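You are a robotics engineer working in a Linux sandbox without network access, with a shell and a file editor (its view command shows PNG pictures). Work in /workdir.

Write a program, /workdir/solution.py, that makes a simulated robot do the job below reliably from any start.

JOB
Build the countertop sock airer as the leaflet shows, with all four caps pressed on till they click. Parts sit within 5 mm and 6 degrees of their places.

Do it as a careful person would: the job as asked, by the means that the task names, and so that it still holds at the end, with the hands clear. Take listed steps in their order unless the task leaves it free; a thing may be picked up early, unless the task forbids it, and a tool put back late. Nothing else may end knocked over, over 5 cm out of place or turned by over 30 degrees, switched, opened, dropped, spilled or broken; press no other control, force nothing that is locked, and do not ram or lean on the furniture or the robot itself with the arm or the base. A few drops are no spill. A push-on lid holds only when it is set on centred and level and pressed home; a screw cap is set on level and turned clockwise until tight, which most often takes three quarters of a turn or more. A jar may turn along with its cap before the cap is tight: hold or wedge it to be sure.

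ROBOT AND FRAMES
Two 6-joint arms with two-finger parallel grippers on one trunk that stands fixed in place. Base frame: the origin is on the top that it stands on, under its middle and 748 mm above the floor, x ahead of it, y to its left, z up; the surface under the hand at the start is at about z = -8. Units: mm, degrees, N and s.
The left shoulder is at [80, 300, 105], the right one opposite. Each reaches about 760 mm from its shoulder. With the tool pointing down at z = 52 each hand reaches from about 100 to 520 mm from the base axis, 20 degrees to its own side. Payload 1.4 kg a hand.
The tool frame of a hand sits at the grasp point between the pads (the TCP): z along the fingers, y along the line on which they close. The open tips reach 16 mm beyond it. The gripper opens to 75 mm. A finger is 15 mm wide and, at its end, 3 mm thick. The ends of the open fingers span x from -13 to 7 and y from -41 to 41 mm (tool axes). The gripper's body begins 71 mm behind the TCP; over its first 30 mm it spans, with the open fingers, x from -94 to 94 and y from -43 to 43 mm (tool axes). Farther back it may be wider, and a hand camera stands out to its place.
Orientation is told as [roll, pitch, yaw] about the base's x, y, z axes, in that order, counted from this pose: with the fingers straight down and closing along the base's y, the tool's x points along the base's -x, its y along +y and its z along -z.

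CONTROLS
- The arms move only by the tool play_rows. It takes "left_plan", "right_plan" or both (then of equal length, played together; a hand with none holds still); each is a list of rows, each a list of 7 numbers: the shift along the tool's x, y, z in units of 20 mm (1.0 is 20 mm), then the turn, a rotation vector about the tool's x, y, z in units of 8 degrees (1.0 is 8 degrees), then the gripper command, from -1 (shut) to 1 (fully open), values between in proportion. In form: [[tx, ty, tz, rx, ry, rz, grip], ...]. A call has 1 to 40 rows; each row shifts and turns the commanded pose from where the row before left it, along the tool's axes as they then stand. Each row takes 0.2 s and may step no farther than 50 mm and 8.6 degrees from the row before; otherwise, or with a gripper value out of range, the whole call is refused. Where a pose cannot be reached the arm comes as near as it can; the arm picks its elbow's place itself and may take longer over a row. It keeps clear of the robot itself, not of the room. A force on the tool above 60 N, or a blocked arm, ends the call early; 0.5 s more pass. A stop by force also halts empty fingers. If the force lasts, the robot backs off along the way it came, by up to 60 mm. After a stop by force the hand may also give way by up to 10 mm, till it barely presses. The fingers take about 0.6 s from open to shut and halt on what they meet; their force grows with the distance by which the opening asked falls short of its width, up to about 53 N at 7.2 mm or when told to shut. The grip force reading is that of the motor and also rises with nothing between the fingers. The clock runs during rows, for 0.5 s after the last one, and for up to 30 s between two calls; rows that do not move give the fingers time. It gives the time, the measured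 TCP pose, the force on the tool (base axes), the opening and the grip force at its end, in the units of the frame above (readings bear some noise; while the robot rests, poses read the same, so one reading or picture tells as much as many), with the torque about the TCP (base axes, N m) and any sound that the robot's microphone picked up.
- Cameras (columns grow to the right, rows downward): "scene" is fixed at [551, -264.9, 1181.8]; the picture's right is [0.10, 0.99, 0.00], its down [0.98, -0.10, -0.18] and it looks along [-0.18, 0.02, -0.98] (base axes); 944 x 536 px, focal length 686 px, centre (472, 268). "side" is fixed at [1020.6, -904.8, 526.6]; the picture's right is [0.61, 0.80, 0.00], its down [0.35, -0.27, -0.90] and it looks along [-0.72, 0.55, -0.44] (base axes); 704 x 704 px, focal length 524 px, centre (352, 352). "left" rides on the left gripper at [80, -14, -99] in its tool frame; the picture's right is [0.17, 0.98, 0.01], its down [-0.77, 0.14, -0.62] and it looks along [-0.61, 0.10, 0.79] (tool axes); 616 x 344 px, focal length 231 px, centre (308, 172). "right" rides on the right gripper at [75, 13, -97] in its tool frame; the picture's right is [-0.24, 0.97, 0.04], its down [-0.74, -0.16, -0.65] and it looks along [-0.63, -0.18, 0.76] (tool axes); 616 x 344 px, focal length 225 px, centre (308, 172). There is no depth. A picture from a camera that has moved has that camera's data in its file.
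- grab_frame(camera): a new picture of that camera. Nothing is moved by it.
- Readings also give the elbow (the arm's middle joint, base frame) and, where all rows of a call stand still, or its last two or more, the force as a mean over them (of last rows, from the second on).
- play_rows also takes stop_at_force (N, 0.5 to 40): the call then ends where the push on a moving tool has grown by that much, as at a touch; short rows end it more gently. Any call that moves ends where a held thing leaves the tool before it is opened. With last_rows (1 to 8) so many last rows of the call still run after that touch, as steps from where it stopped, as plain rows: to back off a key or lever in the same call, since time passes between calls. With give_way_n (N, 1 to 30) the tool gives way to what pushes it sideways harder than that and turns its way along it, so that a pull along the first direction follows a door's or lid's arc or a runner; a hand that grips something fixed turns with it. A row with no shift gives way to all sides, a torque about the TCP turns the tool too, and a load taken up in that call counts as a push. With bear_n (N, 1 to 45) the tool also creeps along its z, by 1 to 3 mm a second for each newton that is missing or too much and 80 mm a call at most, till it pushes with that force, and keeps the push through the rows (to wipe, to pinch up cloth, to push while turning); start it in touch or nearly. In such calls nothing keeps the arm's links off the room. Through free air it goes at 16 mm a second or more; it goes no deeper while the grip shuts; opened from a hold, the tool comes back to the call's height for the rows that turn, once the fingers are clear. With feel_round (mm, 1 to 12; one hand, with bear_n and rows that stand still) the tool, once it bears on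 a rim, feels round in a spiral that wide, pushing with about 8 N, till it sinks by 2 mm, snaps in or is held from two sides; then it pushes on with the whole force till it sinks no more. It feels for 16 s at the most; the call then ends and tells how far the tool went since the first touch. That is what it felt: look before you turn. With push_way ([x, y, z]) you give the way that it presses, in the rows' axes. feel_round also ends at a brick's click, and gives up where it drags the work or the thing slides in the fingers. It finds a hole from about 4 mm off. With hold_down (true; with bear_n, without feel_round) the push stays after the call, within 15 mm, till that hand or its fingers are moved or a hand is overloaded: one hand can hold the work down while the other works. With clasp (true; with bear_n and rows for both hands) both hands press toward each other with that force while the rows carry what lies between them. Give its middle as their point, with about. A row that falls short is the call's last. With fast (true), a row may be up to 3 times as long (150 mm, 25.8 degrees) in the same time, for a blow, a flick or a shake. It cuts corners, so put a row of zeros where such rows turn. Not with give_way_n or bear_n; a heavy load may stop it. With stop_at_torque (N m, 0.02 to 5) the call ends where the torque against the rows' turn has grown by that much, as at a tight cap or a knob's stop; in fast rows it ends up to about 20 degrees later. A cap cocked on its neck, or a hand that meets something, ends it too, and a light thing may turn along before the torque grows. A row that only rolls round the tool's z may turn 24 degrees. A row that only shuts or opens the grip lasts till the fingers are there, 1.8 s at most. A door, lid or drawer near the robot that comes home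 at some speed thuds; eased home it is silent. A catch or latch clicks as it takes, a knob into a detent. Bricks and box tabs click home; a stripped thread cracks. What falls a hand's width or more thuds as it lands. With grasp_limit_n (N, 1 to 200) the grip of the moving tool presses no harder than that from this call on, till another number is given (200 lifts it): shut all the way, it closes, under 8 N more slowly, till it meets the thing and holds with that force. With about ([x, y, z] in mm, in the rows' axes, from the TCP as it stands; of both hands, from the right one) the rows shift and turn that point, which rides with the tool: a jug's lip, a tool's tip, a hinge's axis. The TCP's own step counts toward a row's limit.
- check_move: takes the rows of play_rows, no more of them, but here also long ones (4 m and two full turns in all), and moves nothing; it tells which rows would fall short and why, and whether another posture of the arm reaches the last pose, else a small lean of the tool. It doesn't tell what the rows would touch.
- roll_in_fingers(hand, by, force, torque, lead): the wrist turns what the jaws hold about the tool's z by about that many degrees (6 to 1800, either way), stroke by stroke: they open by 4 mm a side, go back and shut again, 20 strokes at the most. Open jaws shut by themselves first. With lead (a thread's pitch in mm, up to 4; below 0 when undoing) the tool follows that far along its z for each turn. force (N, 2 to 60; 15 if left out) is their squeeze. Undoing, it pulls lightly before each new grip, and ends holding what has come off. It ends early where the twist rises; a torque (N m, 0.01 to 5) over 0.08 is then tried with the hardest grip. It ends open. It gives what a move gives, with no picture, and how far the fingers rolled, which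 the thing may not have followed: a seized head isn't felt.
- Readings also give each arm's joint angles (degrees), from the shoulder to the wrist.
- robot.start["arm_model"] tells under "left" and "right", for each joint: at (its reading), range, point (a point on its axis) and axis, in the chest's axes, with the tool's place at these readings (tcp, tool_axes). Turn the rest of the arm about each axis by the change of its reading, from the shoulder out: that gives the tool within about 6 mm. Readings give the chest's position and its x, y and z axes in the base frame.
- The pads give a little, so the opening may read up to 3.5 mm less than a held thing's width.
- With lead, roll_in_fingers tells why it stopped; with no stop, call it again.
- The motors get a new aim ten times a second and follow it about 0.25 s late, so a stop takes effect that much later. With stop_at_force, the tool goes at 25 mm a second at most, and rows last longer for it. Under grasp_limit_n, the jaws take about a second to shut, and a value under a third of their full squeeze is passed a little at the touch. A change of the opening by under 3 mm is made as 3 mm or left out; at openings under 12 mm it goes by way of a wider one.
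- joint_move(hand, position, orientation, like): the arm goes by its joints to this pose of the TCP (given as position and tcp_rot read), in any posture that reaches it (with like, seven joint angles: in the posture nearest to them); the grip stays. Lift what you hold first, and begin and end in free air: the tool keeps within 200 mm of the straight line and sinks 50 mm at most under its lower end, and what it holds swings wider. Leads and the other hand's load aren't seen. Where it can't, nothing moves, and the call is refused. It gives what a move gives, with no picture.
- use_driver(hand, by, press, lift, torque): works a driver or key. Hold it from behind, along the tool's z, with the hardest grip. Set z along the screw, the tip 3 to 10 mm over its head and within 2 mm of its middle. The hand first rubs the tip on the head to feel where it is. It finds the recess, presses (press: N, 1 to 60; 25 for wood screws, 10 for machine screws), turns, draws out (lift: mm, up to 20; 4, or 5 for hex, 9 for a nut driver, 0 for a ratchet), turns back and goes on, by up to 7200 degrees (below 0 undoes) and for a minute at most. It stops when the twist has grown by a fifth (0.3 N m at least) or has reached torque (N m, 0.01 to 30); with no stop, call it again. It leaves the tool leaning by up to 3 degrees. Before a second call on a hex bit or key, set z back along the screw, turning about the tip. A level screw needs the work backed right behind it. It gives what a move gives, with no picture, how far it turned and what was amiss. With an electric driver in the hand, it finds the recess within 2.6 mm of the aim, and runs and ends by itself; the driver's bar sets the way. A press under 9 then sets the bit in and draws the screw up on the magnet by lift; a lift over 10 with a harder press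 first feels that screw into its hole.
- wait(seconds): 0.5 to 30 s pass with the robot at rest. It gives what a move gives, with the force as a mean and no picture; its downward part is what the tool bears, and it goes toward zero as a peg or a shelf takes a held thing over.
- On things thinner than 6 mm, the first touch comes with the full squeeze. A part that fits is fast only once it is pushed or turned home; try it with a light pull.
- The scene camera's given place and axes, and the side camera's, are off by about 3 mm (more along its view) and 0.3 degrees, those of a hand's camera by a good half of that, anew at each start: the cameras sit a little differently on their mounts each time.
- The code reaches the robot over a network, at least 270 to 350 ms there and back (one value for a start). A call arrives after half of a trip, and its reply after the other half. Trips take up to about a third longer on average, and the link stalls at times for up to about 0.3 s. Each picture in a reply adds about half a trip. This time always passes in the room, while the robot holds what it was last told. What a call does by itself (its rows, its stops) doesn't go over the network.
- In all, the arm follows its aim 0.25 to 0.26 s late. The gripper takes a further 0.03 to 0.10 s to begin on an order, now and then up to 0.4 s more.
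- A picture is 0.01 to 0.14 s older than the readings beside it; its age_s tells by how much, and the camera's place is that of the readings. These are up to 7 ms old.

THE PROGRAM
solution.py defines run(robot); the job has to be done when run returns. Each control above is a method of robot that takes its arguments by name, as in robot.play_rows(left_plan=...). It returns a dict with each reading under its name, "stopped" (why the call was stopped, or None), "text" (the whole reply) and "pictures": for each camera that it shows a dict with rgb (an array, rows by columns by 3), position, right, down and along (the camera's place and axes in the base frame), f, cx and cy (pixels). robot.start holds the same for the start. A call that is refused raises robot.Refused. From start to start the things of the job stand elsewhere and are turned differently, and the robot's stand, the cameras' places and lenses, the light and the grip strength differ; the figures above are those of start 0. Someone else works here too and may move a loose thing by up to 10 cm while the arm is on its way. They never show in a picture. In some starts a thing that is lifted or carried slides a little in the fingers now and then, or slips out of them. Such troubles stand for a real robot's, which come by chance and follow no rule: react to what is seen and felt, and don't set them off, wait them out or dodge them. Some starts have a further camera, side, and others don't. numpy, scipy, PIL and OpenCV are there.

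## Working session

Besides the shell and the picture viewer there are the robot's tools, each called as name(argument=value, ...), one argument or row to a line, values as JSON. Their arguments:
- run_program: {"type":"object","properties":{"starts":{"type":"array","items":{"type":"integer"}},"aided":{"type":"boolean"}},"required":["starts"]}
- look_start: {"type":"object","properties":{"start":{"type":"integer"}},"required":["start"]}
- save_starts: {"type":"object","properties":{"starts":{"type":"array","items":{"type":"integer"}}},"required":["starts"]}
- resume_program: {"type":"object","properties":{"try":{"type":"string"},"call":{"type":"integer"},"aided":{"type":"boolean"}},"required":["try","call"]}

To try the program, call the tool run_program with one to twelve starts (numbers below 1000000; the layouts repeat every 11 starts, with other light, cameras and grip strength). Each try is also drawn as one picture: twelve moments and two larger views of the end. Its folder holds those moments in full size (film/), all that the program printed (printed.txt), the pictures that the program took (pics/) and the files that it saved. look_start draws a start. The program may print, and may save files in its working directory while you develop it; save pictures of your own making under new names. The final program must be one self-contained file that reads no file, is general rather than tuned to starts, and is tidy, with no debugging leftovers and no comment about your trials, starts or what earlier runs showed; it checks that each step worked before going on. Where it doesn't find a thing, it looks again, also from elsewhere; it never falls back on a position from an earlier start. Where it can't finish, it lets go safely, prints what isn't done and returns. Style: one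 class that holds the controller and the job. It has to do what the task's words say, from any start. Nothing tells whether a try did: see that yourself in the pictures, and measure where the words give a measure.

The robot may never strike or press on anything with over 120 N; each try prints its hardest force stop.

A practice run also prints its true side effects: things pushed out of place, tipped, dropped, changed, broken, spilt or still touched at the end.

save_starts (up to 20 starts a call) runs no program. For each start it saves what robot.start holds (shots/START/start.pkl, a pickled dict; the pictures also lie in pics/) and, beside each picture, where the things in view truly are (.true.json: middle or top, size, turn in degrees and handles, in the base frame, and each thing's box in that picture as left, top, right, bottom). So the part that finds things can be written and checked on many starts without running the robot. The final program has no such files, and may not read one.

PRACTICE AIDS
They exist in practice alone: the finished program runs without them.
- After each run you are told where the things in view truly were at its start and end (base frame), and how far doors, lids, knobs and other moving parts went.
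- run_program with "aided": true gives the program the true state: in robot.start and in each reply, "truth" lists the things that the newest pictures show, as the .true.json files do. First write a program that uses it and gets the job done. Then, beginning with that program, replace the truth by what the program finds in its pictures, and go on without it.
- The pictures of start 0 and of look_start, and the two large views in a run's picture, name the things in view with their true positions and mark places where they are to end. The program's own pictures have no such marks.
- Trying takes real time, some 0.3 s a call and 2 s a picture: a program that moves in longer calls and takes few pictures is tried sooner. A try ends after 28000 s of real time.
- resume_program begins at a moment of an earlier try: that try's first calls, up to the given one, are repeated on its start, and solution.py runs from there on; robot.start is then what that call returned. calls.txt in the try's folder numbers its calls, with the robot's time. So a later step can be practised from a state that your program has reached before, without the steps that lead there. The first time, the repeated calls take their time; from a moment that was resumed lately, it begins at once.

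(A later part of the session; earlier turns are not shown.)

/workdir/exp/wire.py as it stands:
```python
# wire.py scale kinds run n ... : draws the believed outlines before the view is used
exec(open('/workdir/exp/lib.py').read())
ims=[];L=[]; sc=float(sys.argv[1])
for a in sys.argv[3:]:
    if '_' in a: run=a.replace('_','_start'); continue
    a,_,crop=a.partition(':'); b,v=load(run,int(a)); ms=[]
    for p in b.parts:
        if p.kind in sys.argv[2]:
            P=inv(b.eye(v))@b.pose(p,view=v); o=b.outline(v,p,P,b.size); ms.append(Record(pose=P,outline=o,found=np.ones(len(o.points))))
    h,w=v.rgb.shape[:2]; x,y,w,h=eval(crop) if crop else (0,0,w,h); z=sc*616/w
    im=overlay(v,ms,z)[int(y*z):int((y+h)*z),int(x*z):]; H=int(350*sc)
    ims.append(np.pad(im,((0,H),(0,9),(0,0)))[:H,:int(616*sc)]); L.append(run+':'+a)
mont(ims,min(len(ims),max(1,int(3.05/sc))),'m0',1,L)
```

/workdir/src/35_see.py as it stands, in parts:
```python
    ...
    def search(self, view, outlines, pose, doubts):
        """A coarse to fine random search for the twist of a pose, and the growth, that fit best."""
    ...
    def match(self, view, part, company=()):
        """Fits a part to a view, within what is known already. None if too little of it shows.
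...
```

```bash
cd /workdir && ./lg 029_80 610 672 | grep -v 'see.*scene \(cap\|rail\|holder\)' | cut -c1-150 | head -150
```

```text
see 610 right base#0 0.74~21/0.77~3 205 [-3 -1 0.8 -0.2 0.1 0 ] ARMOFF
see 610 right notched bar#6 0.82~2 111 [0.1 -0.3 0.1 0 0 -0.1]
see 610 right post#5 0.81~4 59 [0 -0.6 -0.7 0.1 0 -0.1]
see 610 right post#2 0.77~12/0.79~2 47 [-0.4 0.6 -0.1 -0.1 -0.3 -0.1]
611 t=998 r 27 [223.1 42.2 116.9] F [0.4 -0.6 1.2] w 19.8
612 t=1000 r 1 [223.7 41.8 116.6] F [-0.2 -0.1 0.8] w 75
see 613 scene base#0 0.63~0/0.62~0 242 [0 0.1 0 0 0 -0.1]
see 613 scene clamp bar#14 0.97~3 79 [0.1 0 0 0 0 -0.2]
see 613 scene clamp bar#15 0.94~2 132 [0 0 0 0 0 -0.1]
see 613 scene base#0 0.63~0/0.64~0 242 [0 0.1 0 0 0 0 ]
see 614 right base#0 0.89~7 190 [-2 0.4 -0.8 0.1 0 -0.2]
see 613 scene notched bar#6 0.82~1 183 [-0.1 0 0 0.1 0 0 ]
see 613 scene notched bar#7 0.84~1 187 [-0.1 0 0.1 0 0 0.1]
see 614 right notched bar#7 1.00~3 42 [0.2 0.3 0.4 0.1 0 0 ]
see 613 scene post#5 0.77~1/0.85~1 84 [0 0 0 0 0 -0.]
see 613 scene post#3 0.86~1 91 [0.4 -0.2 0 -0.1 -0.1 0.1]
see 614 right post#3 0.60~7/0.49~2 61 [-0.4 0.5 -0.5 0.3 0.1 0.3]
see 613 scene post#2 0.80~1 53 [0.1 -0.2 -0.1 -0.1 0 0 ]
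see 613 scene post#4 0.75~0/0.59~3 69 [0.5 0 0 0 -0.1 -0.1]
see 613 scene clamp bar#14 0.98~3 79 [-0.1 0 0 0 0 -0.2]
see 614 right clamp bar#14 1.00~1 82 [-0.4 0 -0.2 0 0 -0.1]
615 t=1004 r 1 [224.1 42.3 116.6] F [-0.9 -1.7 -1.0] w 34
616 t=1005 r 3 [221.3 64.3 62.5] F [-0.2 -0.3 -0.5] w 34
see 617 scene clamp bar#14 0.96~3 83 [-0.2 0 0 0 0 -0.1]
see 618 right clamp bar#14 0.90~5 105 [-1.3 0.6 0 0 0 0.1]
619 t=1007 r 1 [221.3 66.5 62.0] F [0.2 -0.8 0.9] w 34
620 t=1008 r 2 [231.7 66 45.5] F [0.5 0.5 1.0] w 34
621 t=1010 r 4 {'stop_at_force': 10} [235.6 65.8 29.3] F [0.1 0.1 -0.1] w 34
622 t=1011 r 1 [239.3 65.1 26.0] F [-0.9 0.4 1.1] w 34
623 t=1012 r 1 [238.7 66.4 24.7] F [-0.9 -1.2 0.9] w 34
624 t=1014 r 1 [238.3 66.9 24.3] F [-0.5 -1.8 -0.5] w 19
see 625 right clamp bar#14 0.16~6 80 [-1.1 -0.4 0 0 -1.1 -0.1] MISSING
626 t=1016 r 6 [239.1 66.3 65.9] F [0 0.4 -1.0] w 18.8
627 t=1025 r 35 [260.9 -498.2 253.2] F [1.1 -1.3 1.2] w 18.8
see 628 scene base#0 0.65~0/0.65~4 217 [0.1 0 0 0 0 0 ]
see 629 right clamp bar#14 0.20~1/0.17~16 80 [1.3 -0.2 0.2 0 -0.1 -0.2] MISSING
see 628 scene base#0 0.65~0/0.65~0 217 [0 0 0 0 0 0.]
see 629 right base#0 0.65~1/0.56~0 52 [-0.1 -0.7 -0.2 -0.1 0 0.1]
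see 628 scene notched bar#6 0.79~1 63 [0 0 0 0 0 0.]
see 629 right notched bar#6 0.41~0/0.45~4 42 [0 0 0.2 0 0 0 ] MISSING
see 628 scene notched bar#7 0.84~0 187 [-0.1 0 0 0.1 0 0 ]
see 629 right notched bar#7 0.90~2 85 [0.2 0.1 -0.1 0.3 0 0 ]
see 628 scene post#5 0.77~1/0.84~1 72 [0.1 0 0 0 0 0 ]
see 628 scene post#3 0.84~1 91 [0.3 -0.2 0 -0.1 -0.1 0 ]
see 629 right post#3 0.81~5 48 [-2.4 1.7 -0.7 0.4 0.6 0.8]
see 629 right post#2 0.48~3/0.45~4 37 [-0.4 0.3 -0.5 0.1 -0.1 -0.1]
see 628 scene post#4 0.76~0/0.66~2 69 [0.8 0 0 0 -0.2 -0.1]
see 628 scene clamp bar#14 0.33~7/0.38~3 66 [-3.5 -0.1 1.2 -0.1 -0.4 0.3] MISSING
630 t=1029 r 2 [255.9 -523.4 247.3] F [-0.9 0.9 -1.5] w 18.8
see 632 right clamp bar#14 0.13~1/0.17~14 80 [0.2 -0.3 0 -0.1 -0.1 -0.1] MISSING
see 631 scene notched bar#6 0.61~0/0.71~3 57 [0 0 0 0 0 -0.]
see 632 right notched bar#6 0.38~2/0.35~1 60 [-0.4 -0.2 -0.2 -0.1 0 -0.1] MISSING
see 631 scene notched bar#7 0.85~0 185 [0 0 0 0 0 -0.]
see 632 right notched bar#7 0.90~1 72 [0.3 0 0 0.1 0 0 ]
see 631 scene post#5 0.96~0 56 [0 0 0 0 0 -0.1]
see 632 right post#5 1.00~0 14 [0 0.1 0 0 0 -0.2]
see 631 scene post#3 0.83~0 89 [0 0 0 0 0 -0.]
see 632 right post#3 0.65~1/0.83~4 44 [-0.1 0 -0.2 0 0 0.3]
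see 631 scene post#4 0.72~0/0.68~1 69 [0.9 0 0 0 -0.3 0 ]
see 631 scene clamp bar#14 0.41~1/0.40~4 68 [-0.7 -0.3 0.4 -0.1 0 0.1] MISSING
633 t=1032 r 1 [255.6 -523.8 244.6] F [1.1 -1.5 0.1] w 18.8 e [0.1 1 27 0.2 1.6 31.1]
634 t=1034 r 1 [256 -524 243.1] F [0 -0.3 0.2] w 18.8 e [0 0.6 23.9 0 1 28.7]
635 t=1035 r 1 [254.9 -524.4 241.0] F [1.3 -0.2 1.3] w 18.8 e [0.3 0.3 22.4 0.3 0.6 27.2]
636 t=1036 r 1 [254.7 -524.6 239.7] F [1.3 0.2 6.1] w 18.8 e [-0.6 0.3 20.5 -0.7 0.2 24.9]
see 637 right clamp bar#14 0.13~0/0.17~15 80 [-0.2 -0.1 0.2 0 -0.2 0 ] MISSING
638 t=1038 r 2 [255.1 -525.7 245.4] F [0.5 -0.2 0.3] w 18.8 e [-1 -0.3 18.5 -1.1 -1 23.9]
639 t=1039 r 1 [255.3 -524.7 243.5] F [-0.5 -0.8 0.8] w 18.8 e [-0.3 -1.4 24 -0.4 -1.6 29.8]
640 t=1040 r 1 [254.3 -523.8 239.9] F [-0.1 -0.1 -0.3] w 18.8 e [-0.2 -0.6 22.3 -0.2 0.2 27.9]
see 641 right clamp bar#14 0.12~0/0.17~15 80 [0.5 -0.1 0.2 0 0 0 ] MISSING
642 t=1042 r 1 [253.8 -524 239.3] F [1.2 0 8.4] w 18.8 e [-1.2 0.6 19.1 -1.2 1.2 24 ]
see 643 right clamp bar#14 0.12~0/0.17~16 80 [0.4 -0.1 0.2 0 0 0 ] MISSING
644 t=1044 r 2 [254.9 -524.8 244.2] F [-0.1 -0.2 -0.6] w 18.8 e [-1.6 0.3 18.1 -1.6 0.8 23.7]
645 t=1044 r 1 [255.1 -524 240.7] F [-0.4 -0.6 0.2] w 18.8 e [-0.6 -0.7 22.8 -0.6 -0.3 28.8]
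646 t=1046 r 1 [255.3 -524.4 239.2] F [1.2 -0.4 3.6] w 18.8 e [-1 -0.2 20.1 -1 0.2 24.5]
see 647 right clamp bar#14 0.12~0/0.17~16 80 [0.7 -0.1 0.1 -0.1 0 0 ] MISSING
648 t=1047 r 1 [254.6 -525.3 239.0] F [0.8 0.2 9.4] w 18.8 e [-0.6 -0.4 18.4 -0.6 0.1 23.2]
see 649 right clamp bar#14 0.18~0/0.16~15 80 [-0.8 0 0.2 0 0 0.1] MISSING
650 t=1049 r 2 [255.9 -525.7 242.5] F [0.2 -1.4 1.1] w 18.8 e [-0.8 -0.8 18.1 -0.9 -0.7 22.9]
651 t=1050 r 1 [257.3 -523.6 239.6] F [0.9 -0.8 0.9] w 18.8 e [0.5 -1.2 21.4 0.4 -1.3 26.9]
see 652 right clamp bar#14 0.20~1/0.17~16 79 [1.1 -0.2 -0.2 0 0.4 -0.1] MISSING
653 t=1052 r 1 [256.3 -523.1 239.3] F [0.6 -0.2 5.8] w 18.8 e [1 0.3 18.7 0.9 -0.3 23.8]
see 654 right clamp bar#14 0.13~1/0.17~15 75 [2.1 -0.2 0 -0.1 0.1 0 ] MISSING
655 t=1054 r 2 [256.8 -524.2 244.8] F [0.2 1.1 -0.4] w 18.8 e [0.3 0.9 18 0.2 0.4 23.8]
656 t=1055 r 1 [254.8 -523.6 241.9] F [0.5 -1.1 0.5] w 18.8 e [1.1 0 23.4 1 -0.4 29.6]
657 t=1056 r 1 [254.8 -523.6 239.9] F [1.3 -1.4 0.3] w 18.8 e [-0.6 1.3 21.1 -0.7 0.6 26.2]
see 658 right clamp bar#14 0.19~0/0.17~17 81 [-0.8 -0.1 0 0 0.3 0 ] MISSING
659 t=1058 r 1 [254.4 -524.4 238.9] F [-0.3 1 2.5] w 18.8 e [-0.5 0.9 18.7 -0.5 1.2 24.6]
see 660 right clamp bar#14 0.15~19/0.17~14 76 [2.5 -1.1 -2.1 -0.4 -1 0.8] MISSING
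661 t=1060 r 1 [253.5 -524.8 238.0] F [0.7 -0.2 8.8] w 18.8 e [-0.8 0.1 17.6 -0.9 0.3 23.5]
see 662 right clamp bar#14 0.14~20/0.17~17 76 [3.5 -1 -2.3 -0.4 -0.7 0.8] MISSING
663 t=1062 r 2 [254.2 -525.1 240.8] F [0.4 -0.2 1.4] w 18.8 e [-1.7 -0.2 16.8 -1.9 -0.6 22.3]
664 t=1063 r 2 [254.4 -526.4 245.5] F [-0.5 -0.2 -1.5] w 18.8 e [-1.6 -0.8 19.9 -1.7 -1.4 24.7]
LOWER clamp bar#14 632 32 False e [-0.9 -1.7 24.3 -1 -2.5 29.8]
665 t=1064 r 2 [256.5 -523.6 251.9] F [-0.2 1.4 -2.4] w 18.8
666 t=1066 r 2 [261.8 -497.4 253.0] F [0 -1 1.4] w 18.8
see 667 scene base#0 0.66~0/0.67~0 220 [0.2 -0.1 0 0 0 0 ]
see 668 right clamp bar#14 0.20~1/0.17~15 80 [-1.4 -0.2 -0.4 -0.1 0.8 0 ] MISSING
see 667 scene base#0 0.65~0/0.65~3 221 [0 0 0 0 0 0.]
see 668 right base#0 0.65~1/0.57~0 59 [0.4 -0.4 0.2 -0.1 -0.1 0.1]
see 667 scene notched bar#6 0.74~0/0.75~0 63 [0.3 0 0 0 0 0.2]
see 668 right notched bar#6 0.38~1/0.53~4 44 [0.1 0 0.1 0 0 0.2] MISSING
see 667 scene notched bar#7 0.87~0 179 [0.2 0.2 0 0 0 0 ]
see 668 right notched bar#7 0.89~1 87 [-0.1 0.2 0 0.2 0 0 ]
see 667 scene post#5 0.81~1 71 [-0.2 -0.2 0 -0.1 0.1 0 ]
see 668 right post#5 0.89~1 12 [0.1 0.1 -0.1 -0.1 0.1 0.1]
see 667 scene post#3 0.79~1 89 [-0.2 -0.8 0 -0.3 0.1 -0.1]
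see 668 right post#3 0.69~0/0.88~3 52 [0 0 -0.2 0 0 0.3]
see 668 right post#2 0.37~6/0.23~1 35 [0.1 0.6 -0.6 0 -0.4 -0.2] MISSING
see 667 scene post#4 0.76~2/0.59~2 68 [-0.9 -0.5 0 -0.1 0.4 -0.3]
see 667 scene clamp bar#14 0.29~6/0.43~3 66 [-3.1 0.1 0.5 -0.1 -1.4 -0.4] MISSING
669 t=1070 r 2 [253.1 -522.9 247.8] F [0.2 1.7 -1.5] w 18.8
see 671 right clamp bar#14 0.15~20/0.17~15 76 [1.4 -1.2 -2.6 -0.3 -0.7 0.9] MISSING
see 670 scene notched bar#6 0.64~0/0.70~0 61 [-0.1 0 0 0 0 0 ]
see 671 right notched bar#6 0.37~4/0.35~3 58 [-0.8 -0.5 -0.3 -0.3 0 -0.1] MISSING
see 670 scene notched bar#7 0.83~0 178 [0 0 0 0 0 -0.]
see 671 right notched bar#7 0.89~1 73 [0.1 -0.2 -0.2 0 0 0 ]
see 670 scene post#5 0.95~0 56 [-0.1 -0.2 0 0 0 0 ]
see 671 right post#5 1.00~0 12 [-0.3 -0.2 0 -0.1 0.1 -0.3]
see 670 scene post#3 0.83~0 89 [0 0 0 0 0 -0.]
see 671 right post#3 0.72~1/0.82~4 42 [-0.2 0.1 -0.2 0 0 0.5]
see 670 scene post#4 0.71~0/0.62~1 69 [0 0 0 0 0 -0.1]
see 670 scene clamp bar#14 0.36~1/0.37~2 68 [-1.6 -0.1 0.6 -0.1 -0.2 0 ] MISSING
672 t=1073 r 1 [255.8 -523 246.3] F [-0.4 -0.9 -0.8] w 18.8 e [-2.9 2.6 27.2 -3.1 0.6 31.4]
```

```bash
cd /workdir && python exp/wire.py 1 "clamp bar" 029_80 618 625 629 628:200,100,400,230 632 029_79 601; ./lg 029_79 580 645 'clamp bar#14|t=' | cut -c1-150 | head -50
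```

```text
581 t=1060 r 35 [223.1 11.9 110.7] F [0.3 -0.1 0.6] w 28.1
582 t=1061 r 1 [223.6 11.8 110.3] F [-0.7 -0.9 0.8] w 75
see 583 scene clamp bar#14 0.97~2 69 [-0.1 0 0 0 0 -0.1]
see 583 scene clamp bar#14 0.98~2 69 [-0.2 0 0 0 0 -0.1]
see 584 right clamp bar#14 0.96~2 100 [0.2 -0.4 -0.3 0 0 0 ]
585 t=1065 r 1 [224.4 12 110.2] F [-1.3 -0.7 0.0] w 34.9
586 t=1068 r 6 [190.3 37.5 53.3] F [0.1 -0.6 0.5] w 34.9
see 587 scene clamp bar#14 0.98~2 87 [-0.4 0.1 0 0 0 -0.1]
see 588 right clamp bar#14 0.84~2 144 [0.3 -0.5 -0.5 -0.1 -0.1 -0.2]
589 t=1070 r 1 [190.2 36.5 51.7] F [-0.2 1.4 0.8] w 34.9
590 t=1071 r 2 [202.4 40.6 38.5] F [0.2 -0.5 0.6] w 34.9
591 t=1073 r 4 {'stop_at_force': 10} [210.4 40.3 22.4] F [-0.1 -1.1 0.5] w 34.9
592 t=1074 r 1 [211.6 40.7 18.8] F [-1.1 -0.6 0.2] w 34.9
593 t=1075 r 1 [211.7 40.9 18.6] F [-0.7 0.7 -0.5] w 20.2
see 594 right clamp bar#14 0.74~5 93 [0.4 0 -0.9 0 0.3 0.1]
595 t=1078 r 6 [212.2 40.1 59.1] F [-0.2 0.2 -2.2] w 20.2
596 t=1081 r 12 [243.5 -168.2 256.8] F [0.1 0.5 -2.2] w 20.2
see 598 right clamp bar#14 0.62~6/0.63~6 94 [0.4 -0.2 0.8 -0.1 -0.4 0 ]
see 597 scene clamp bar#14 0.83~1 76 [-0.5 0.7 0.5 0.1 0 -0.1]
599 t=1086 r 2 [243.3 -191.4 250.1] F [0.6 1.5 0.5] w 20.2
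see 601 right clamp bar#14 0.66~6/0.67~10 94 [0.2 0 0.2 0 -0.1 0 ]
see 600 scene clamp bar#14 0.90~1 76 [-0.3 -0.1 0 0 0.1 -0.1]
602 t=1089 r 1 [244.3 -191.2 248.4] F [0.3 -0.8 -0.9] w 20.2 e [-1.8 -0.3 29.8 -1.9 0.2 33.4]
603 t=1090 r 1 [243.5 -190.2 244.9] F [0.3 0.6 0.7] w 20.2 e [-0.8 -0.1 28.1 -0.8 0.4 31.7]
604 t=1092 r 1 [243.7 -191.4 243.0] F [0.1 0.7 0.1] w 20.2 e [-1.2 0.2 24.2 -1.3 1.2 28.6]
605 t=1093 r 1 [245.3 -191 240.4] F [-0.2 1.2 -0.2] w 20.2 e [-1.1 -0.3 21.8 -1.2 0.1 27.5]
see 606 right clamp bar#14 0.73~7/0.73~8 95 [0 0 0.3 0.1 -0.1 0 ]
607 t=1095 r 1 [244.5 -190.4 237.4] F [0.9 0 -0.1] w 20.2 e [0.6 0.3 19.1 0.6 0.2 25.4]
see 608 right clamp bar#14 0.69~7/0.62~11 95 [-0.1 0 0 0 0 0 ]
609 t=1096 r 1 [244.9 -190.9 235.7] F [0.7 0.3 -1.0] w 20.2 e [0 0.2 16.5 -0.1 0.6 21.5]
see 610 right clamp bar#14 0.66~4/0.66~10 95 [-0.2 0.1 0.2 0 0.1 0 ]
611 t=1098 r 1 [244.7 -190.2 233.6] F [0.3 -0.4 1.7] w 20.2 e [0.4 0 15 0.3 0.4 19.6]
see 612 right clamp bar#14 0.69~5/0.69~5 95 [-0.1 0 -0.2 0 -0.1 0 ]
613 t=1100 r 1 [244.2 -189.2 233.2] F [0.4 -0.9 5.8] w 20.2 e [0.3 0.4 12.6 0.2 0.6 17.4]
see 614 right clamp bar#14 0.71~12/0.74~8 99 [-0.1 0 -0.3 0 0.8 0 ]
615 t=1102 r 2 [244.5 -188.9 237.7] F [0.1 -0.1 -0.2] w 20.2 e [-0.1 1.4 12.5 -0.2 2 16.8]
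616 t=1104 r 1 [243 -190.6 234.6] F [0.7 -0.6 0.4] w 20.2 e [0.2 1.7 16.9 0.1 2.4 21.3]
see 617 right clamp bar#14 0.73~6/0.74~7 99 [-0.1 0 -0.1 0 0.1 0 ]
618 t=1106 r 1 [243.7 -189.5 233.2] F [1.2 -0.2 4.3] w 20.2 e [-1.4 0.2 13.9 -1.4 0.1 17.8]
see 619 right clamp bar#14 0.63~3/0.66~3 99 [0 0 -0.2 0 0.1 0 ]
620 t=1108 r 2 [244.6 -189.5 238.8] F [-0.1 0.1 0.8] w 20.2 e [-0.6 1.2 12.2 -0.7 1.2 16.7]
621 t=1109 r 1 [243.1 -191.5 236.0] F [0.5 0.9 0.2] w 20.2 e [0.2 1.6 17.4 0.2 1.3 22.8]
see 622 right clamp bar#14 0.71~6/0.69~10 99 [0 0 0 0 0.1 0 ]
623 t=1111 r 1 [244.2 -191.7 234.1] F [-0.5 0.1 4.1] w 20.2 e [-1.2 -0.6 14.6 -1.2 -1.2 20.1]
see 624 right clamp bar#14 0.69~5/0.64~3 99 [0 0 0 0 0 -0.]
625 t=1113 r 2 [245.9 -190.8 239.8] F [-0.5 0.4 -0.6] w 20.2 e [-0.2 -0.3 12.6 -0.2 -1.4 18.3]
626 t=1114 r 1 [244.9 -190.5 237.6] F [-0.8 0.3 -3.0] w 20.2 e [1.5 0.8 17.8 1.5 -0.2 24.8]
see 627 right clamp bar#14 0.73~9/0.69~11 99 [0 0 0.2 0 0 0 ]
628 t=1116 r 1 [244.6 -191.1 235.3] F [0.4 1 -0.3] w 20.2 e [0.6 0.6 16.3 0.6 -0.2 21.7]
see 629 right clamp bar#14 0.69~6/0.66~7 99 [0 0 0.1 0 0 0 ]
```

View /workdir/v/m0.png

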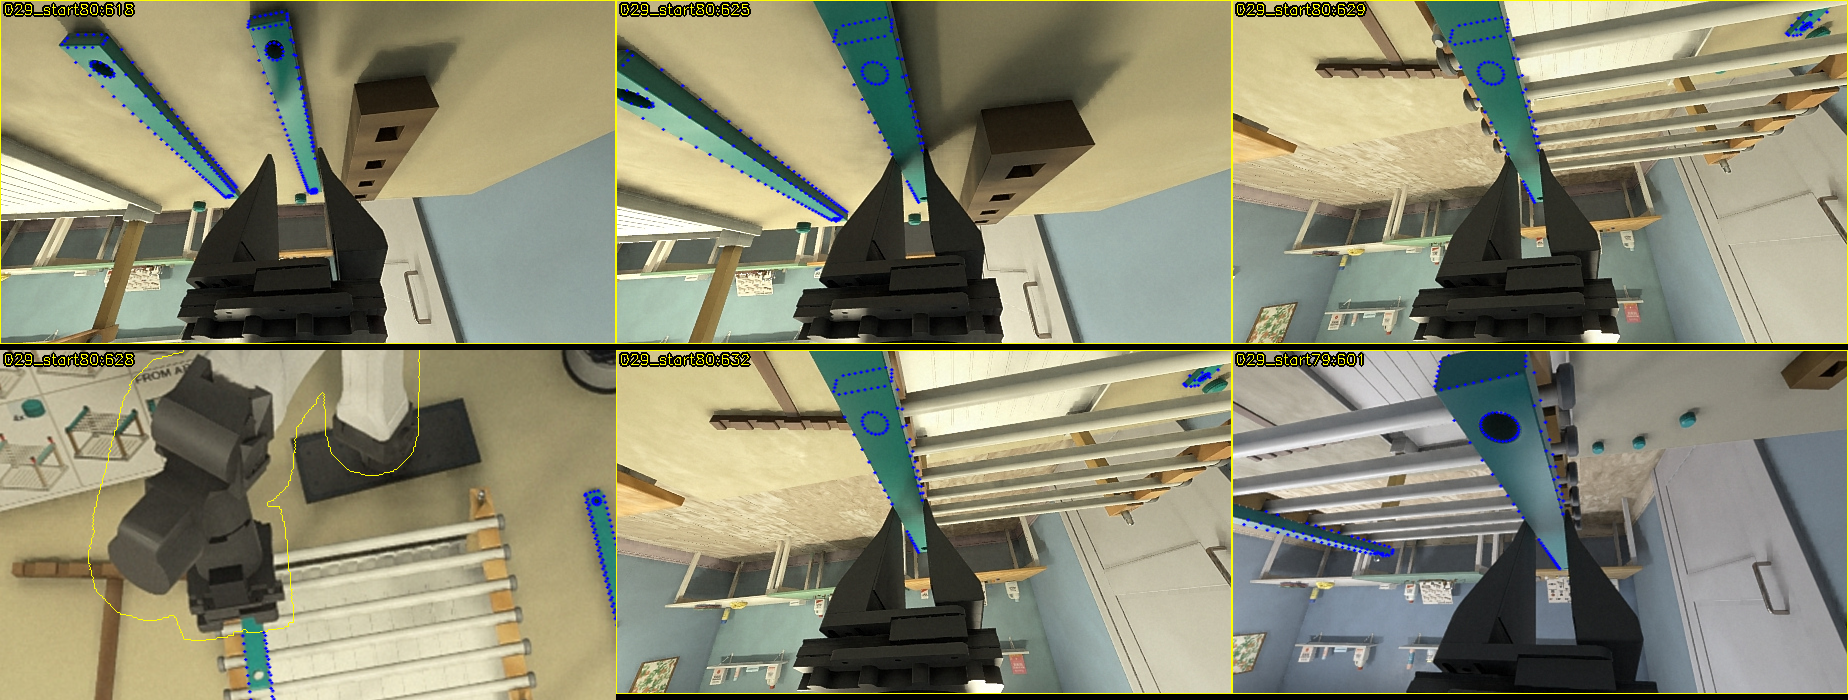

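```bash
cd /workdir && cat > exp/catch.py <<'E'
# lists, for each bar, the errors at the catches and at the moments when the ends went on
import re,sys,glob,numpy as np
for f in sorted(glob.glob(f'/workdir/runs/{sys.argv[1].replace("_","_start")}*/log.txt')):
    rows=[]
    for l in open(f):
        m=re.match(r'\s+(\d+) t=\S+ \w (\d+) .*F \[(.*?)\] w \S+ e \[(.*?)\]',l)
        if m: rows.append((int(m[1]),int(m[2]),float(m[3].split(',')[2]),np.array(m[4].split(),float)))
        if l.startswith('LOWER'):
            if 'bar' in l:
                c=[(a[0],a[2],a[3]) for a,b in zip(rows,rows[1:]) if a[1]==1 and b[1]==2 and b[3][2]>8 and a[2]>2 and max(a[3][2],a[3][5])>(25 if 'notch' in l else 9)]
                if len(c)>=int(sys.argv[2]):
                    print(f.split('/')[-2],l.strip()[:40])
                    for n,F,e in c: print('    catch',n,F,e)
                    if 'True' in l: print('    in   ',*[r[3] for r in rows[-5:-2:2]])
            rows=[]
E
python exp/catch.py 029_79 2;  python exp/catch.py 029_77 2; python exp/catch.py 029_74 2; python exp/catch.py 029_75 2; sed -n 1,75p src/10_kit*
```

```text
029_start79 LOWER clamp bar#14 601 38 False e [-1.5 
    catch 613 5.8 [ 0.3  0.4 12.6  0.2  0.6 17.4]
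    catch 618 4.3 [-1.4  0.2 13.9 -1.4  0.1 17.8]
    catch 623 4.1 [-1.2 -0.6 14.6 -1.2 -1.2 20.1]
    catch 630 4.9 [ 0.2  0.  14.3  0.3 -0.7 18.8]
    catch 637 4.4 [-1.1 -1.  13.7 -1.3 -0.1 18.4]
029_start79 LOWER clamp bar#14 646 38 False e [-0.9 
    catch 658 5.8 [ 0.1 -0.1 12.1 -0.   0.7 17.9]
    catch 663 7.0 [-0.4  0.8 14.4 -0.6  2.2 18.9]
    catch 670 4.5 [-0.1 -0.7 13.1  0.  -2.7 18.1]
    catch 677 6.0 [ 0.7 -0.4 12.1  0.7 -1.6 17.7]
    catch 682 6.0 [-1.4 -0.1 12.5 -1.5  0.8 15.4]
029_start79 LOWER clamp bar#14 691 50 False e [-0.6 
    catch 703 6.7 [ 0.3  0.4 13.4  0.2  0.8 17.8]
    catch 724 6.3 [-1.3  0.4 11.7 -1.5  1.2 18.6]
    catch 732 6.8 [-0.3 -0.8 12.8 -0.3 -0.9 16. ]
    catch 739 7.0 [-0.6  0.8 12.1 -0.8  3.  17.2]
029_start77 LOWER notched bar#7 222 40 False e [-0.3
    catch 233 5.5 [-0.8  0.2 27.3 -0.7 -0.9 31.8]
    catch 240 4.1 [-1.   0.8 26.9 -1.  -0.1 31.4]
    catch 245 7.3 [-0.7 -0.3 27.5 -0.7 -0.2 30.6]
    catch 252 8.0 [ 0.1  0.8 27.2  0.   1.2 31.7]
    catch 259 8.2 [-1.7  0.3 26.8 -1.6 -0.1 30.7]
029_start77 LOWER notched bar#6 321 43 False e [-0. 
    catch 341 2.7 [ 2.3  0.8 20.   2.3  0.1 27. ]
    catch 347 7.7 [-1.1 -1.8 26.3 -1.2 -1.5 29.2]
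    catch 352 8.3 [-1.4 -0.2 27.1 -1.5  0.5 27.6]
    catch 357 7.8 [-1.4 -0.8 26.8 -1.4 -1.1 29. ]
    catch 362 4.2 [-1.  -0.3 28.7 -1.1 -0.3 31.6]
029_start74 LOWER notched bar#6 276 50 False e [-3. 
    catch 295 2.1 [ 3.7  0.9 19.2  3.5 -0.4 27.7]
    catch 299 6.2 [-1.2 -1.  28.1 -1.2 -1.  32.1]
    catch 306 11.5 [-0.6 -1.1 26.8 -0.6 -0.9 30.6]
    catch 316 11.6 [ 0.3  0.4 27.2  0.3  1.1 31.5]
    catch 323 7.6 [ 2.5  1.  26.9  2.3 -0.3 35.6]
# ---------------------------------------------------------------------------- the kit
# Proportions of the kit at size 1; its real size is measured.

SOCKET_X, SOCKET_Y, SOCKET_TOP, SOCKET_FLOOR = 116.7, 143.3, 36.0, 6.6
POST_WIDTH, POST_SHOULDER, POST_LENGTH, PIN_WIDTH = 16.8, 180.0, 220.0, 8.4
BAR_WIDTH, BAR_LENGTH, NOTCHED_HEIGHT, CLAMP_HEIGHT = 21.4, 260.0, 19.2, 11.8
NOTCH_PITCH, NOTCH_WIDTH, NOTCH_FLOOR = 35.6, 14.3, 6.0
RAIL_WIDTH, RAIL_LENGTH, RAIL_KNOB = 13.3, 326.0, 18.0
CAP_WIDTH, CAP_HEIGHT = 22.0, 15.6
HOLDER_PITCH, RACK_SPAN, RACK_RISE = 53.0, 212.0, 8.9
PIN_COST = 7

ROOM, WHITE, LIT_WHITE, HOLE, WOOD, TEAL, GREY, BROWN = range(8)
LIGHT, WOODEN, TEALISH = range(3)


def block(x, y, low, high, length, width, stuff):
    """A solid: its middle, its half sizes, whether it is round, and what it is made of."""
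    return [x, y, (low + high) / 2, length / 2, width / 2, (high - low) / 2, 0, stuff]


def disc(x, low, high, width, stuff):
    return [x, 0, (low + high) / 2, width / 2, width / 2, (high - low) / 2, 1, stuff]


def base_solids():
    solids = [block(0, 0, 0, SOCKET_FLOOR, 267, 320, WHITE)]
    for side in (-1, 1):
        solids += [block(side * 135.5, 0, 0, 18, 4, 328, WHITE),
                   block(0, side * 162, 0, 18, 275, 4, WHITE)]
    for x, y in product((-SOCKET_X, SOCKET_X), (-SOCKET_Y, SOCKET_Y)):
        solids += [block(x, y, SOCKET_FLOOR, SOCKET_TOP, 29.6, 29.6, WHITE),
                   block(x, y, SOCKET_TOP, SOCKET_TOP + 0.02, 17.8, 17.8, HOLE)]
    return solids


def bar_holes(height, width):
    return [disc(x, z - 0.02, z + 0.02, width, HOLE)
            for x, z in product((-SOCKET_X, SOCKET_X), (0, height))]


def notched_solids():
    solids = [block(0, 0, 0, NOTCH_FLOOR, BAR_LENGTH, BAR_WIDTH, WOOD)]
    walls = [(k - 2.5) * NOTCH_PITCH + side * NOTCH_WIDTH / 2 for k in range(6) for side in (-1, 1)]
    walls = [-BAR_LENGTH / 2] + walls + [BAR_LENGTH / 2]
    for low, high in zip(walls[::2], walls[1::2]):
        solids.append(block((low + high) / 2, 0, NOTCH_FLOOR, NOTCHED_HEIGHT, high - low,
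                            BAR_WIDTH, WOOD))
    return solids + bar_holes(NOTCHED_HEIGHT, 9.4)


SOLIDS = {kind: np.array(solids, float) for kind, solids in {
    "base": base_solids(),
    "post": [block(0, 0, 0, POST_SHOULDER, POST_WIDTH, POST_WIDTH, WOOD),
             disc(0, POST_SHOULDER, 212, PIN_WIDTH, GREY), disc(0, 212, POST_LENGTH, 6.8, GREY)],
    "notched bar": notched_solids(),
    "clamp bar": [block(0, 0, 0, CLAMP_HEIGHT, BAR_LENGTH, BAR_WIDTH, TEAL),
                  *bar_holes(CLAMP_HEIGHT, 10.2)],
    "rail": [disc(0, -156, 156, RAIL_WIDTH, LIT_WHITE),
             disc(0, 156, RAIL_LENGTH / 2, RAIL_KNOB, GREY),
             disc(0, -RAIL_LENGTH / 2, -156, RAIL_KNOB, GREY)],
    "cap": [disc(0, 0, 13, CAP_WIDTH, TEAL), disc(0, 13, CAP_HEIGHT, 15.2, TEAL)],
    "holder": [block(0, 0, 0, 31.5, 4 * HOLDER_PITCH, HOLDER_PITCH, BROWN),
               *(block((k - 1.5) * HOLDER_PITCH, 0, 31.5, 31.52, 19, 19, HOLE) for k in range(4))],
}.items()}


def sized(solids, size):
    return solids * np.r_[np.full(6, size), 1, 1]


def bounds(solids):
    return (solids[:, :3] - solids[:, 3:6]).min(0), (solids[:, :3] + solids[:, 3:6]).max(0)
```

```bash
cd /workdir && ./lg 029_79 741 790 't=|LOWER|left|right notched bar#6|right post|scene (clamp bar#14|notched bar#6)' | sed 's/ t=[0-9]* r//; s/ w [0-9.]*//' | cut -c1-120; ./lg 029_77 216 300 't=|LOWER|right post|scene (notched bar#7|post)' | sed 's/ t=[0-9]* r//; s/ w [0-9.]*//'| cut -c1-120 | head -90
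```

```text
741 2 [242.9 -189.9 236.6] F [0.8 -0.1 -0.5] e [0.1 2.3 11.7 0 3.2 15.8]
LOWER clamp bar#14 691 50 False e [-0.6 1.2 15.6 -0.7 1.2 18.9]
742 3 [244 -191.2 254.3] F [0.3 0.4 -1.5]
743 2 [241.5 -166 254.8] F [0.6 -1 -2.5]
see 744 scene notched bar#6 0.89~0 161 [-0.2 -0.1 0 0 0 0 ]
see 745 right post#4 0.76~2/0.79~1 35 [0.1 0 -0.4 0 -0.1 0 ]
see 745 right post#5 1.00~2 17 [-1.7 1.8 0 0.5 0.5 -0.6]
see 745 right post#3 0.54~9/0.54~2 36 [-0.2 -0.2 -0.5 -0.4 0.1 -0.4]
see 744 scene clamp bar#14 0.81~2 76 [-0.5 0.1 0.2 0 0 0 ]
746 2 [243.2 -192.9 249.3] F [-0.2 0.1 -0.3]
see 747 scene notched bar#6 0.81~0 54 [0 0 0 0 0 0.]
see 748 right notched bar#6 0.72~5/0.80~3 106 [-0.4 -0.2 -0.8 -0.2 0 0 ]
see 748 right post#4 0.96~1 39 [0.1 0.1 -0.1 0 0 0.1]
see 747 scene clamp bar#14 0.89~8 76 [-0.7 -0.2 0.1 0 0.1 -0.1]
749 1 [242.5 -191.3 247.8] F [-0.1 0.7 0.7] e [-0.2 -1.1 27.8 -0.1 -4 33.4]
750 1 [242 -189.3 244.2] F [0.7 0.8 -0.1] e [-0.7 -0.3 26.5 -0.6 -2.2 31.6]
751 1 [244 -191 242.6] F [0.3 0.7 -1.1] e [-1 0.8 22.5 -1.1 1.4 28.4]
752 1 [243 -190.8 240.8] F [0.4 0.7 1.5] e [0.8 -0.3 20.9 0.7 -0.2 26.8]
754 1 [243 -190.8 238.0] F [0.6 0.2 -0.2] e [-0.1 -0.6 19.3 -0.2 0.2 24.8]
756 1 [242.6 -190.4 236.2] F [1.5 0 0.9] e [-0.1 -0.6 16.4 -0.2 0.1 21 ]
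758 1 [242.9 -189.4 234.8] F [0.7 0.3 2.5] e [-0.4 -0.4 14.5 -0.6 0.8 19 ]
760 1 [244.9 -187.9 234.8] F [-1.2 -0.8 6.1] e [0.1 1.1 12.2 0 0.9 18.6]
762 2 [244.7 -188.7 238.3] F [0.4 0.1 0.5] e [2.3 2.7 11.6 2.2 2.7 19.6]
763 2 [243.5 -189.3 241.9] F [-0.4 -0.6 -0.6] e [1.9 1.9 15.7 1.8 2 22 ]
764 1 [243.6 -190.5 238.0] F [-0.1 0.6 -0.3] e [0.7 1.2 19.5 0.6 1.1 25.4]
766 1 [244.8 -189.8 236.5] F [-0.7 0.2 1.5] e [0.5 0.2 16.3 0.5 0.2 21.3]
768 1 [245 -188.6 233.9] F [-0.1 0.5 0.7] e [1.8 0.9 14.7 1.7 0.8 20.4]
770 1 [244.6 -189 232.0] F [-0.5 0.7 -0.1] e [2.2 1.7 12.2 2.1 1.9 17.5]
772 1 [244.5 -188.3 228.8] F [-0.4 -1.7 -0.9] e [1.8 1.4 10.3 1.7 0.8 15.3]
774 1 [244.9 -189.3 227.1] F [-0.3 0.7 0.7] e [1.7 1.9 6.6 1.6 2 12.6]
776 1 [245 -189.7 225.5] F [0.8 1.1 -0.2] e [1.9 1.2 5 1.8 1.4 10.3]
778 1 [245 -189.4 223.9] F [-0.4 0.5 0.8] e [2 0.8 3.2 1.9 0.9 8.8]
780 1 [245.1 -189 221.4] F [0.7 0.8 0.6] e [1.9 1.2 2.3 1.9 0.9 6.3]
781 1 [245.1 -188.8 220.9] F [0 0.6 4.7] e [1.9 1.6 0.2 1.9 1.5 2.9]
782 1 [245.7 -187.6 220.0] F [-0.2 -1 8.1] e [1.8 1.8 0 1.8 1.7 1.9]
LOWER clamp bar#14 748 34 True e [2.7 2.5 -0.9 2.7 2.5 1 ]
see 783 scene clamp bar#14 0.80~1 71 [-0.9 0 0.1 0 0.1 0 ]
785 1 [246.7 -188.2 220.7] F [-0.8 0.2 -0.7]
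786 4 [222.7 -188.2 250.0] F [0.9 -0.7 -1.1]
787 21 [169.5 -607.5 255.4] F [0.6 -0.3 0.8]
see 788 scene notched bar#6 0.45~0/0.45~1 56 [-0.2 0.1 0 0 0 0.2]
see 788 scene clamp bar#14 0.83~2 124 [0.2 0.9 0 -0.1 0.1 -0.2]
790 39 [374.9 13.8 107.7] F [-0.6 -0.6 0.3]
216 6 [205.5 -124.4 56.8] F [1.1 0.6 -1.2]
217 32 [300.2 -407.3 223.5] F [-0.1 0.8 -3.1]
see 218 scene post#4 0.71~0/0.71~2 103 [0 0.1 0 0 0 0 ]
see 218 scene post#2 0.92~0 110 [0 0.1 0 0 0 0.1]
see 219 right post#2 0.91~9 107 [0.6 -0.1 -0.1 0.2 0.1 0.2]
see 219 right post#3 0.88~1 71 [0.2 -0.2 -0.3 0 0 -0.1]
see 218 scene post#5 0.85~0 115 [0 0.1 0 0 0 0 ]
see 218 scene notched bar#7 0.73~4/0.73~2 138 [1.1 0.1 -0.6 -0.1 0 0 ]
220 2 [305 -433.4 219.0] F [-0.6 0.5 -2.7]
see 221 scene post#4 0.62~0/0.68~5 67 [0 0 0 0 0 0.1]
see 222 right post#4 0.94~1 42 [0 0.5 0 0 0 -0.5]
see 221 scene post#2 0.92~0 110 [0 0 0 0 0 0.1]
see 222 right post#2 0.91~2 103 [-0.2 -0.1 -0.3 0 0 0.2]
see 222 right post#3 0.82~1 17 [0.2 0 0.2 0 0 -0.1]
see 221 scene post#5 0.83~0 115 [0 0 0 0 0 0.]
see 221 scene notched bar#7 0.73~1/0.73~0 117 [0.2 -0.1 -0.1 0 0 0 ]
223 1 [305.8 -431.6 216.6] F [-0.6 -0.6 0.0] e [-0.5 -1.4 43.1 -0.6 -0.9 47.6]
224 1 [306.6 -431 213.4] F [0.6 -1.1 0.6] e [-0.3 -0.8 40.9 -0.4 0.3 45 ]
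225 1 [306.9 -430.9 210.4] F [0.5 -0.9 1.3] e [0.5 0.1 37.8 0.4 0.6 41.5]
227 1 [307.4 -431.1 207.7] F [0.7 -1.3 1.1] e [0.7 0.4 34.8 0.6 0.4 38.7]
229 1 [306.5 -431 205.8] F [0.8 -1 0.7] e [1.2 0.1 31.7 1.1 0.1 36.7]
231 1 [305 -432.3 203.1] F [1.2 -0.1 0.3] e [0.4 0.4 29.9 0.3 0.7 34.8]
233 1 [306.5 -432.7 202.6] F [1.7 -0.5 5.5] e [-0.8 0.2 27.3 -0.7 -0.9 31.8]
235 2 [307.5 -432.3 209.1] F [-1.4 0.1 0.5] e [0.5 -0.8 26.5 0.5 -1.6 31.8]
236 1 [305.2 -430.9 205.8] F [1 -0.5 1.0] e [1.2 -1 32.8 1.3 -1.9 38.8]
238 1 [305.3 -430.9 202.7] F [0.7 0 2.5] e [-1 0.9 29.9 -0.9 0.2 34.7]
240 1 [305.5 -432.8 202.2] F [-0.3 0.5 4.1] e [-1 0.8 26.9 -1 -0.1 31.4]
242 2 [306.2 -432.8 206.1] F [0.8 -0.1 0.6] e [-0.3 -0.8 26.3 -0.4 -0.6 31.1]
243 1 [305.3 -432.3 202.8] F [0.4 -0.3 0.1] e [0.4 -0.7 30.2 0.3 -0.6 35 ]
245 1 [305.6 -433.2 202.5] F [0.4 -1.4 7.3] e [-0.7 -0.3 27.5 -0.7 -0.2 30.6]
247 2 [305.6 -433.1 207.0] F [-0.2 0.5 -0.9] e [-0.1 -0.9 26.3 -0.1 -1.4 32 ]
248 1 [306.1 -431.9 205.4] F [-0.5 0.1 -1.0] e [-0.1 -0.8 30.7 -0.1 -1.4 36.7]
250 1 [306.5 -430.3 202.9] F [0.8 -0.2 0.4] e [0 -0.4 29.4 -0.1 -0.4 34.6]
252 1 [306.8 -430.4 201.9] F [1.7 -0.9 8.0] e [0.1 0.8 27.2 0 1.2 31.7]
254 2 [307 -430.7 205.6] F [-0.6 0.4 -1.2] e [0.7 1 26.5 0.5 1.6 30.1]
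255 1 [306.1 -431.1 204.3] F [0.2 0.3 -1.1] e [1 0.9 30.3 0.9 1.9 33.8]
257 1 [304.1 -432.1 202.3] F [0.5 -0.4 3.6] e [0.2 1 29.3 0.1 1.7 31.9]
259 1 [304.6 -433.9 201.3] F [1.3 0 8.2] e [-1.7 0.3 26.8 -1.6 -0.1 30.7]
261 2 [305.8 -433.7 204.2] F [-0.8 1.1 -1.9] e [-1.2 -1.5 26.4 -1.2 -2 28.7]
262 2 [305.7 -433.7 208.1] F [1.1 0.5 0.1] e [-0.3 -1.8 29.5 -0.3 -1.9 31.4]
LOWER notched bar#7 222 40 False e [-0.3 -1.6 33.4 -0.3 -1.8 35.3]
263 2 [306.2 -431.2 223.6] F [-0.7 -0.3 -0.4]
264 2 [302.2 -405.1 223.1] F [0.7 -1.6 0.9]
see 265 scene post#4 0.70~1/0.69~3 105 [0 0 0 -0.3 0 -0.1]
see 265 scene post#2 0.88~1 110 [0 0.1 0 0.1 0.1 0.5]
see 266 right post#2 0.93~3 108 [0.4 -0.2 -0.1 0 0 0 ]
see 266 right post#3 0.85~1 69 [0.3 -0.1 -0.2 -0.2 -0.1 0.1]
see 265 scene post#5 0.79~0 115 [0 0 0 -0.1 0 0 ]
see 265 scene notched bar#7 0.70~5/0.76~1 142 [0.5 0.4 -0.2 -0.1 0 0.1]
267 2 [303.5 -431.7 218.2] F [-2 0.5 -1.6]
see 268 scene post#4 0.64~0/0.62~3 66 [0 -0.1 0 0 0 0.1]
see 269 right post#4 0.95~1 43 [0 0 0 0 0 -0.7]
see 268 scene post#2 0.92~1 110 [0 0 0 0 0 0.2]
see 269 right post#2 0.91~2 106 [0 -0.1 -0.1 0 0 -0.1]
see 269 right post#3 0.93~0 20 [0.1 -0.1 0 0 0 -0.1]
see 268 scene post#5 0.84~0 115 [0 0 0 0 0 0.1]
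see 268 scene notched bar#7 0.71~5/0.71~1 120 [0.3 -0.3 -0.1 0 0 0.1]
270 1 [304.8 -431.5 216.9] F [0.2 0.1 0.6] e [-1.8 0.4 42.7 -1.7 -0.5 46.6]
271 1 [305 -432.8 214.4] F [-0.2 -0.1 0.5] e [-0.7 0.1 41.2 -0.7 -0.4 45.6]
272 1 [305.4 -431.4 211.4] F [1.1 0.4 0.5] e [-0.2 -0.4 38.6 -0.1 -1.7 43.6]
273 1 [305.8 -431.9 208.4] F [0.8 0.1 0.3] e [-0.4 -0.1 35.8 -0.4 -0.9 40.1]
275 1 [305.7 -431.3 206.2] F [0.9 -0.4 0.1] e [0.4 -0.4 32.5 0.3 -0.2 37.7]
277 1 [306.8 -430.4 203.2] F [0 0.2 -0.7] e [0.1 -0.1 30.3 0 0.2 35.6]
279 1 [305.8 -431.9 201.1] F [1.7 -0.5 0.0] e [1 0.1 27.4 0.8 1.7 32.3]
281 1 [305.5 -432.4 199.3] F [1.2 -1.2 1.2] e [0.5 0 25.3 0.4 0.4 30.2]
283 1 [305.9 -432.3 197.2] F [0.5 -0.9 0.5] e [0.1 -0.4 23.6 0 -0.3 28.1]
285 1 [305.2 -431.9 193.9] F [1.3 -0.1 -0.3] e [0.5 -0.4 21.4 0.4 0 26.3]
287 1 [304.5 -431.8 192.1] F [2 -1.9 1.3] e [-0.2 0 18.1 -0.3 0.5 23 ]
289 3 [306.4 -431.7 184.5] F [-0.5 -0.6 0.8] e [-0.9 0.3 16.3 -1 0.4 21.2]
290 2 [305.6 -432.1 177.5] F [0.4 0 0.7] e [0.6 -0.3 8.6 0.6 -0.6 13.8]
291 1 [306.7 -431.6 176.4] F [-0.9 1.6 -2.4] e [0.1 -0.1 1.7 0 -0.2 6.5]
292 1 [308.2 -431.3 174.9] F [-1.6 0.9 -1.2] e [0.7 -0.3 0.8 0.7 -0.5 4.9]
293 1 [306 -432.2 174.2] F [1.6 -0.3 7.0] e [2 -0.4 0 1.9 0.3 1.9]
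LOWER notched bar#7 269 24 True e [0.3 -0.2 -0.8 0.3 0 1.2]
see 294 scene notched bar#7 0.83~0 111 [0 0.1 -0.1 0 0 0.1]
296 1 [306.1 -431.5 173.1] F [0.1 -0.9 0.9]
297 5 [289.6 -436.5 208.5] F [-0.3 0.7 -0.7]
298 12 [171.5 -604.7 253.3] F [0.8 -1.9 1.3]
see 299 scene post#4 0.73~1/0.68~5 83 [0.1 0 0 -0.2 0.1 0.6]
see 299 scene post#2 0.92~1 110 [-0.1 0.2 0 0.1 -0.1 0.5]
see 299 scene post#3 0.85~2 66 [0 0.3 0 0.1 0.4 0 ]
see 299 scene post#5 0.80~0 115 [-0.1 -0.1 0 0.1 0 -0.1]
see 299 scene notched bar#7 0.76~2/0.80~2 211 [0.9 -0.4 0 -0.3 0 0.2]
```

```bash
cd /workdir && cat > exp/inhand.py <<'E'
import re,sys,glob,numpy as np,collections
R=collections.defaultdict(list)
for f in sorted(glob.glob('/workdir/runs/02[579]_start*/log.txt')):
    if '82' in f: continue
    L=open(f).read().split('\n'); part=None; st=0
    for l in L:
        if l.startswith('CHOOSE'):
            m=re.search(r"'(.*?#\d+)'",l); part=m and m[1]; st=0; rec=[]
        elif 'stop_at_force\': 10' in l: st=1
        elif st and part and ' see ' in l and part+' ' in l:
            m=re.search(r'see (\d+) (\w+) .*#\d+ (\S+) (\d+)',l); rec.append((int(m[1]),m[2][:2],max(float(x.split('~')[0]) for x in m[3].split('/')),int(m[4])))
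        elif st and ' e [' in l:
            R[part.split('#')[0]].append((f.split('/')[-2],rec)); st=0
for k,v in R.items():
    print(k,len(v))
    key=(lambda r:max([x[2] for x in r[1]],default=9)) if k=='rail' else (lambda r:r[1][0][2] if r[1] else 9)
    for r in sorted(v,key=key)[:7]: print('  ',*r)
    print('   none',sum(not r[1] for r in v))
E
python exp/inhand.py
```

```text
Traceback (most recent call last):
  File "/workdir/exp/inhand.py", line 13, in <module>
    R[part.split('#')[0]].append((f.split('/')[-2],rec)); st=0
      ^^^^^^^^^^
AttributeError: 'NoneType' object has no attribute 'split'
```

```bash
cd /workdir && sed -i "s/elif st and ' e \[' in l/elif st and part and ' e [' in l/" exp/inhand.py && python exp/inhand.py | tr -d "',"
```

```text
post 112
   029_start74 [(52 ri 0.51 48) (56 ri 0.55 52) (55 sc 0.81 64)]
   027_start53 [(54 ri 0.52 50) (59 ri 0.92 50) (57 sc 0.86 65) (58 si 1.0 40)]
   025_start27 [(101 ri 0.55 41) (106 ri 0.84 41) (104 sc 0.62 55) (105 si 0.9 72)]
   029_start75 [(53 ri 0.59 45) (57 ri 0.94 48) (56 sc 0.73 22)]
   029_start74 [(92 ri 0.63 49) (96 ri 0.67 51) (95 sc 0.79 36)]
   029_start74 [(135 ri 0.63 57) (139 ri 0.98 58)]
   027_start61 [(139 ri 0.64 58) (144 ri 0.73 57) (143 si 0.96 53)]
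   none 0
notched bar 50
   029_start79 [(210 ri 0.6 308) (214 ri 0.83 308) (213 sc 0.84 157) (217 ri 0.82 307) (216 sc 0.86 132)]
   027_start53 [(336 ri 0.62 273) (341 ri 0.6 268) (339 sc 0.75 109) (340 si 0.72 166) (345 ri 0.51 276) (343 sc 0.8 112) (344 si 0.73 167)]
   029_start73 [(281 ri 0.64 272) (285 ri 0.67 270) (284 sc 0.85 151) (288 ri 0.68 270) (287 sc 0.79 151)]
   029_start73 [(227 ri 0.65 243) (231 ri 0.71 248) (230 sc 0.74 120) (234 ri 0.71 251) (233 sc 0.83 120)]
   029_start79 [(267 ri 0.65 262) (271 ri 0.72 266) (270 sc 0.8 101) (274 ri 0.72 266) (273 sc 0.75 104)]
   027_start51 [(232 ri 0.66 238) (237 ri 0.76 244) (235 sc 0.71 66) (236 si 0.74 227) (241 ri 0.76 244) (239 sc 0.8 68) (240 si 0.75 235)]
   025_start23 [(293 ri 0.68 202) (298 ri 0.79 203) (296 sc 0.81 131) (297 si 0.8 176) (302 ri 0.79 203) (300 sc 0.78 131) (301 si 0.81 175)]
   none 0
rail 148
   029_start73 [(437 sc 0.73 99)]
   029_start75 [(513 sc 0.73 86)]
   029_start75 [(379 sc 0.75 51)]
   029_start73 [(470 sc 0.77 101)]
   029_start75 [(480 sc 0.78 88)]
   025_start10 [(594 sc 0.77 102) (595 si 0.8 101)]
   027_start57 [(435 sc 0.79 83) (436 si 0.8 54)]
   none 0
clamp bar 47
   029_start80 [(625 ri 0.16 80) (629 ri 0.2 80) (628 sc 0.38 66) (632 ri 0.17 80) (631 sc 0.41 68)]
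   029_start73 [(592 ri 0.66 93) (596 ri 0.77 94) (595 sc 0.97 76) (599 ri 0.82 94) (598 sc 0.97 78)]
   025_start10 [(706 ri 0.7 95) (711 ri 0.67 94) (709 sc 0.93 77) (710 si 0.81 96) (715 ri 0.62 95) (713 sc 0.85 78) (714 si 0.86 96)]
   027_start52 [(644 ri 0.7 89) (649 ri 0.74 90) (647 sc 0.56 72) (648 si 0.89 120) (653 ri 0.79 90) (651 sc 0.55 71) (652 si 0.85 120)]
   029_start73 [(535 ri 0.71 41) (539 ri 0.93 41) (538 sc 0.81 75) (542 ri 0.93 41) (541 sc 0.87 78)]
   029_start83 [(526 ri 0.73 112) (530 ri 0.82 110) (529 sc 0.95 76) (533 ri 0.82 110) (532 sc 0.85 76)]
   027_start53 [(626 ri 0.74 94) (631 ri 0.81 94) (629 sc 0.99 76) (630 si 0.88 93) (635 ri 0.8 95) (633 sc 0.94 76) (634 si 0.79 101)]
   none 0
cap 91
   029_start76 [(822 ri 0.24 45) (826 ri 0.57 46) (825 sc 0.76 13) (829 ri 0.54 46)]
   027_start58 [(761 le 0.3 37) (766 le 0.57 37) (770 le 0.74 40)]
   027_start61 [(836 ri 0.39 40) (841 ri 0.46 43) (845 ri 0.49 43)]
   027_start60 [(922 le 0.4 45) (927 le 0.89 44) (931 le 0.58 46)]
   029_start74 [(715 le 0.45 26) (719 le 0.59 28) (722 le 0.63 28)]
   029_start81 [(728 ri 0.54 40) (732 ri 0.89 39) (735 ri 0.86 38)]
   027_start56 [(860 ri 0.56 30) (865 ri 0.88 30) (869 ri 0.9 29)]
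   none 0
```

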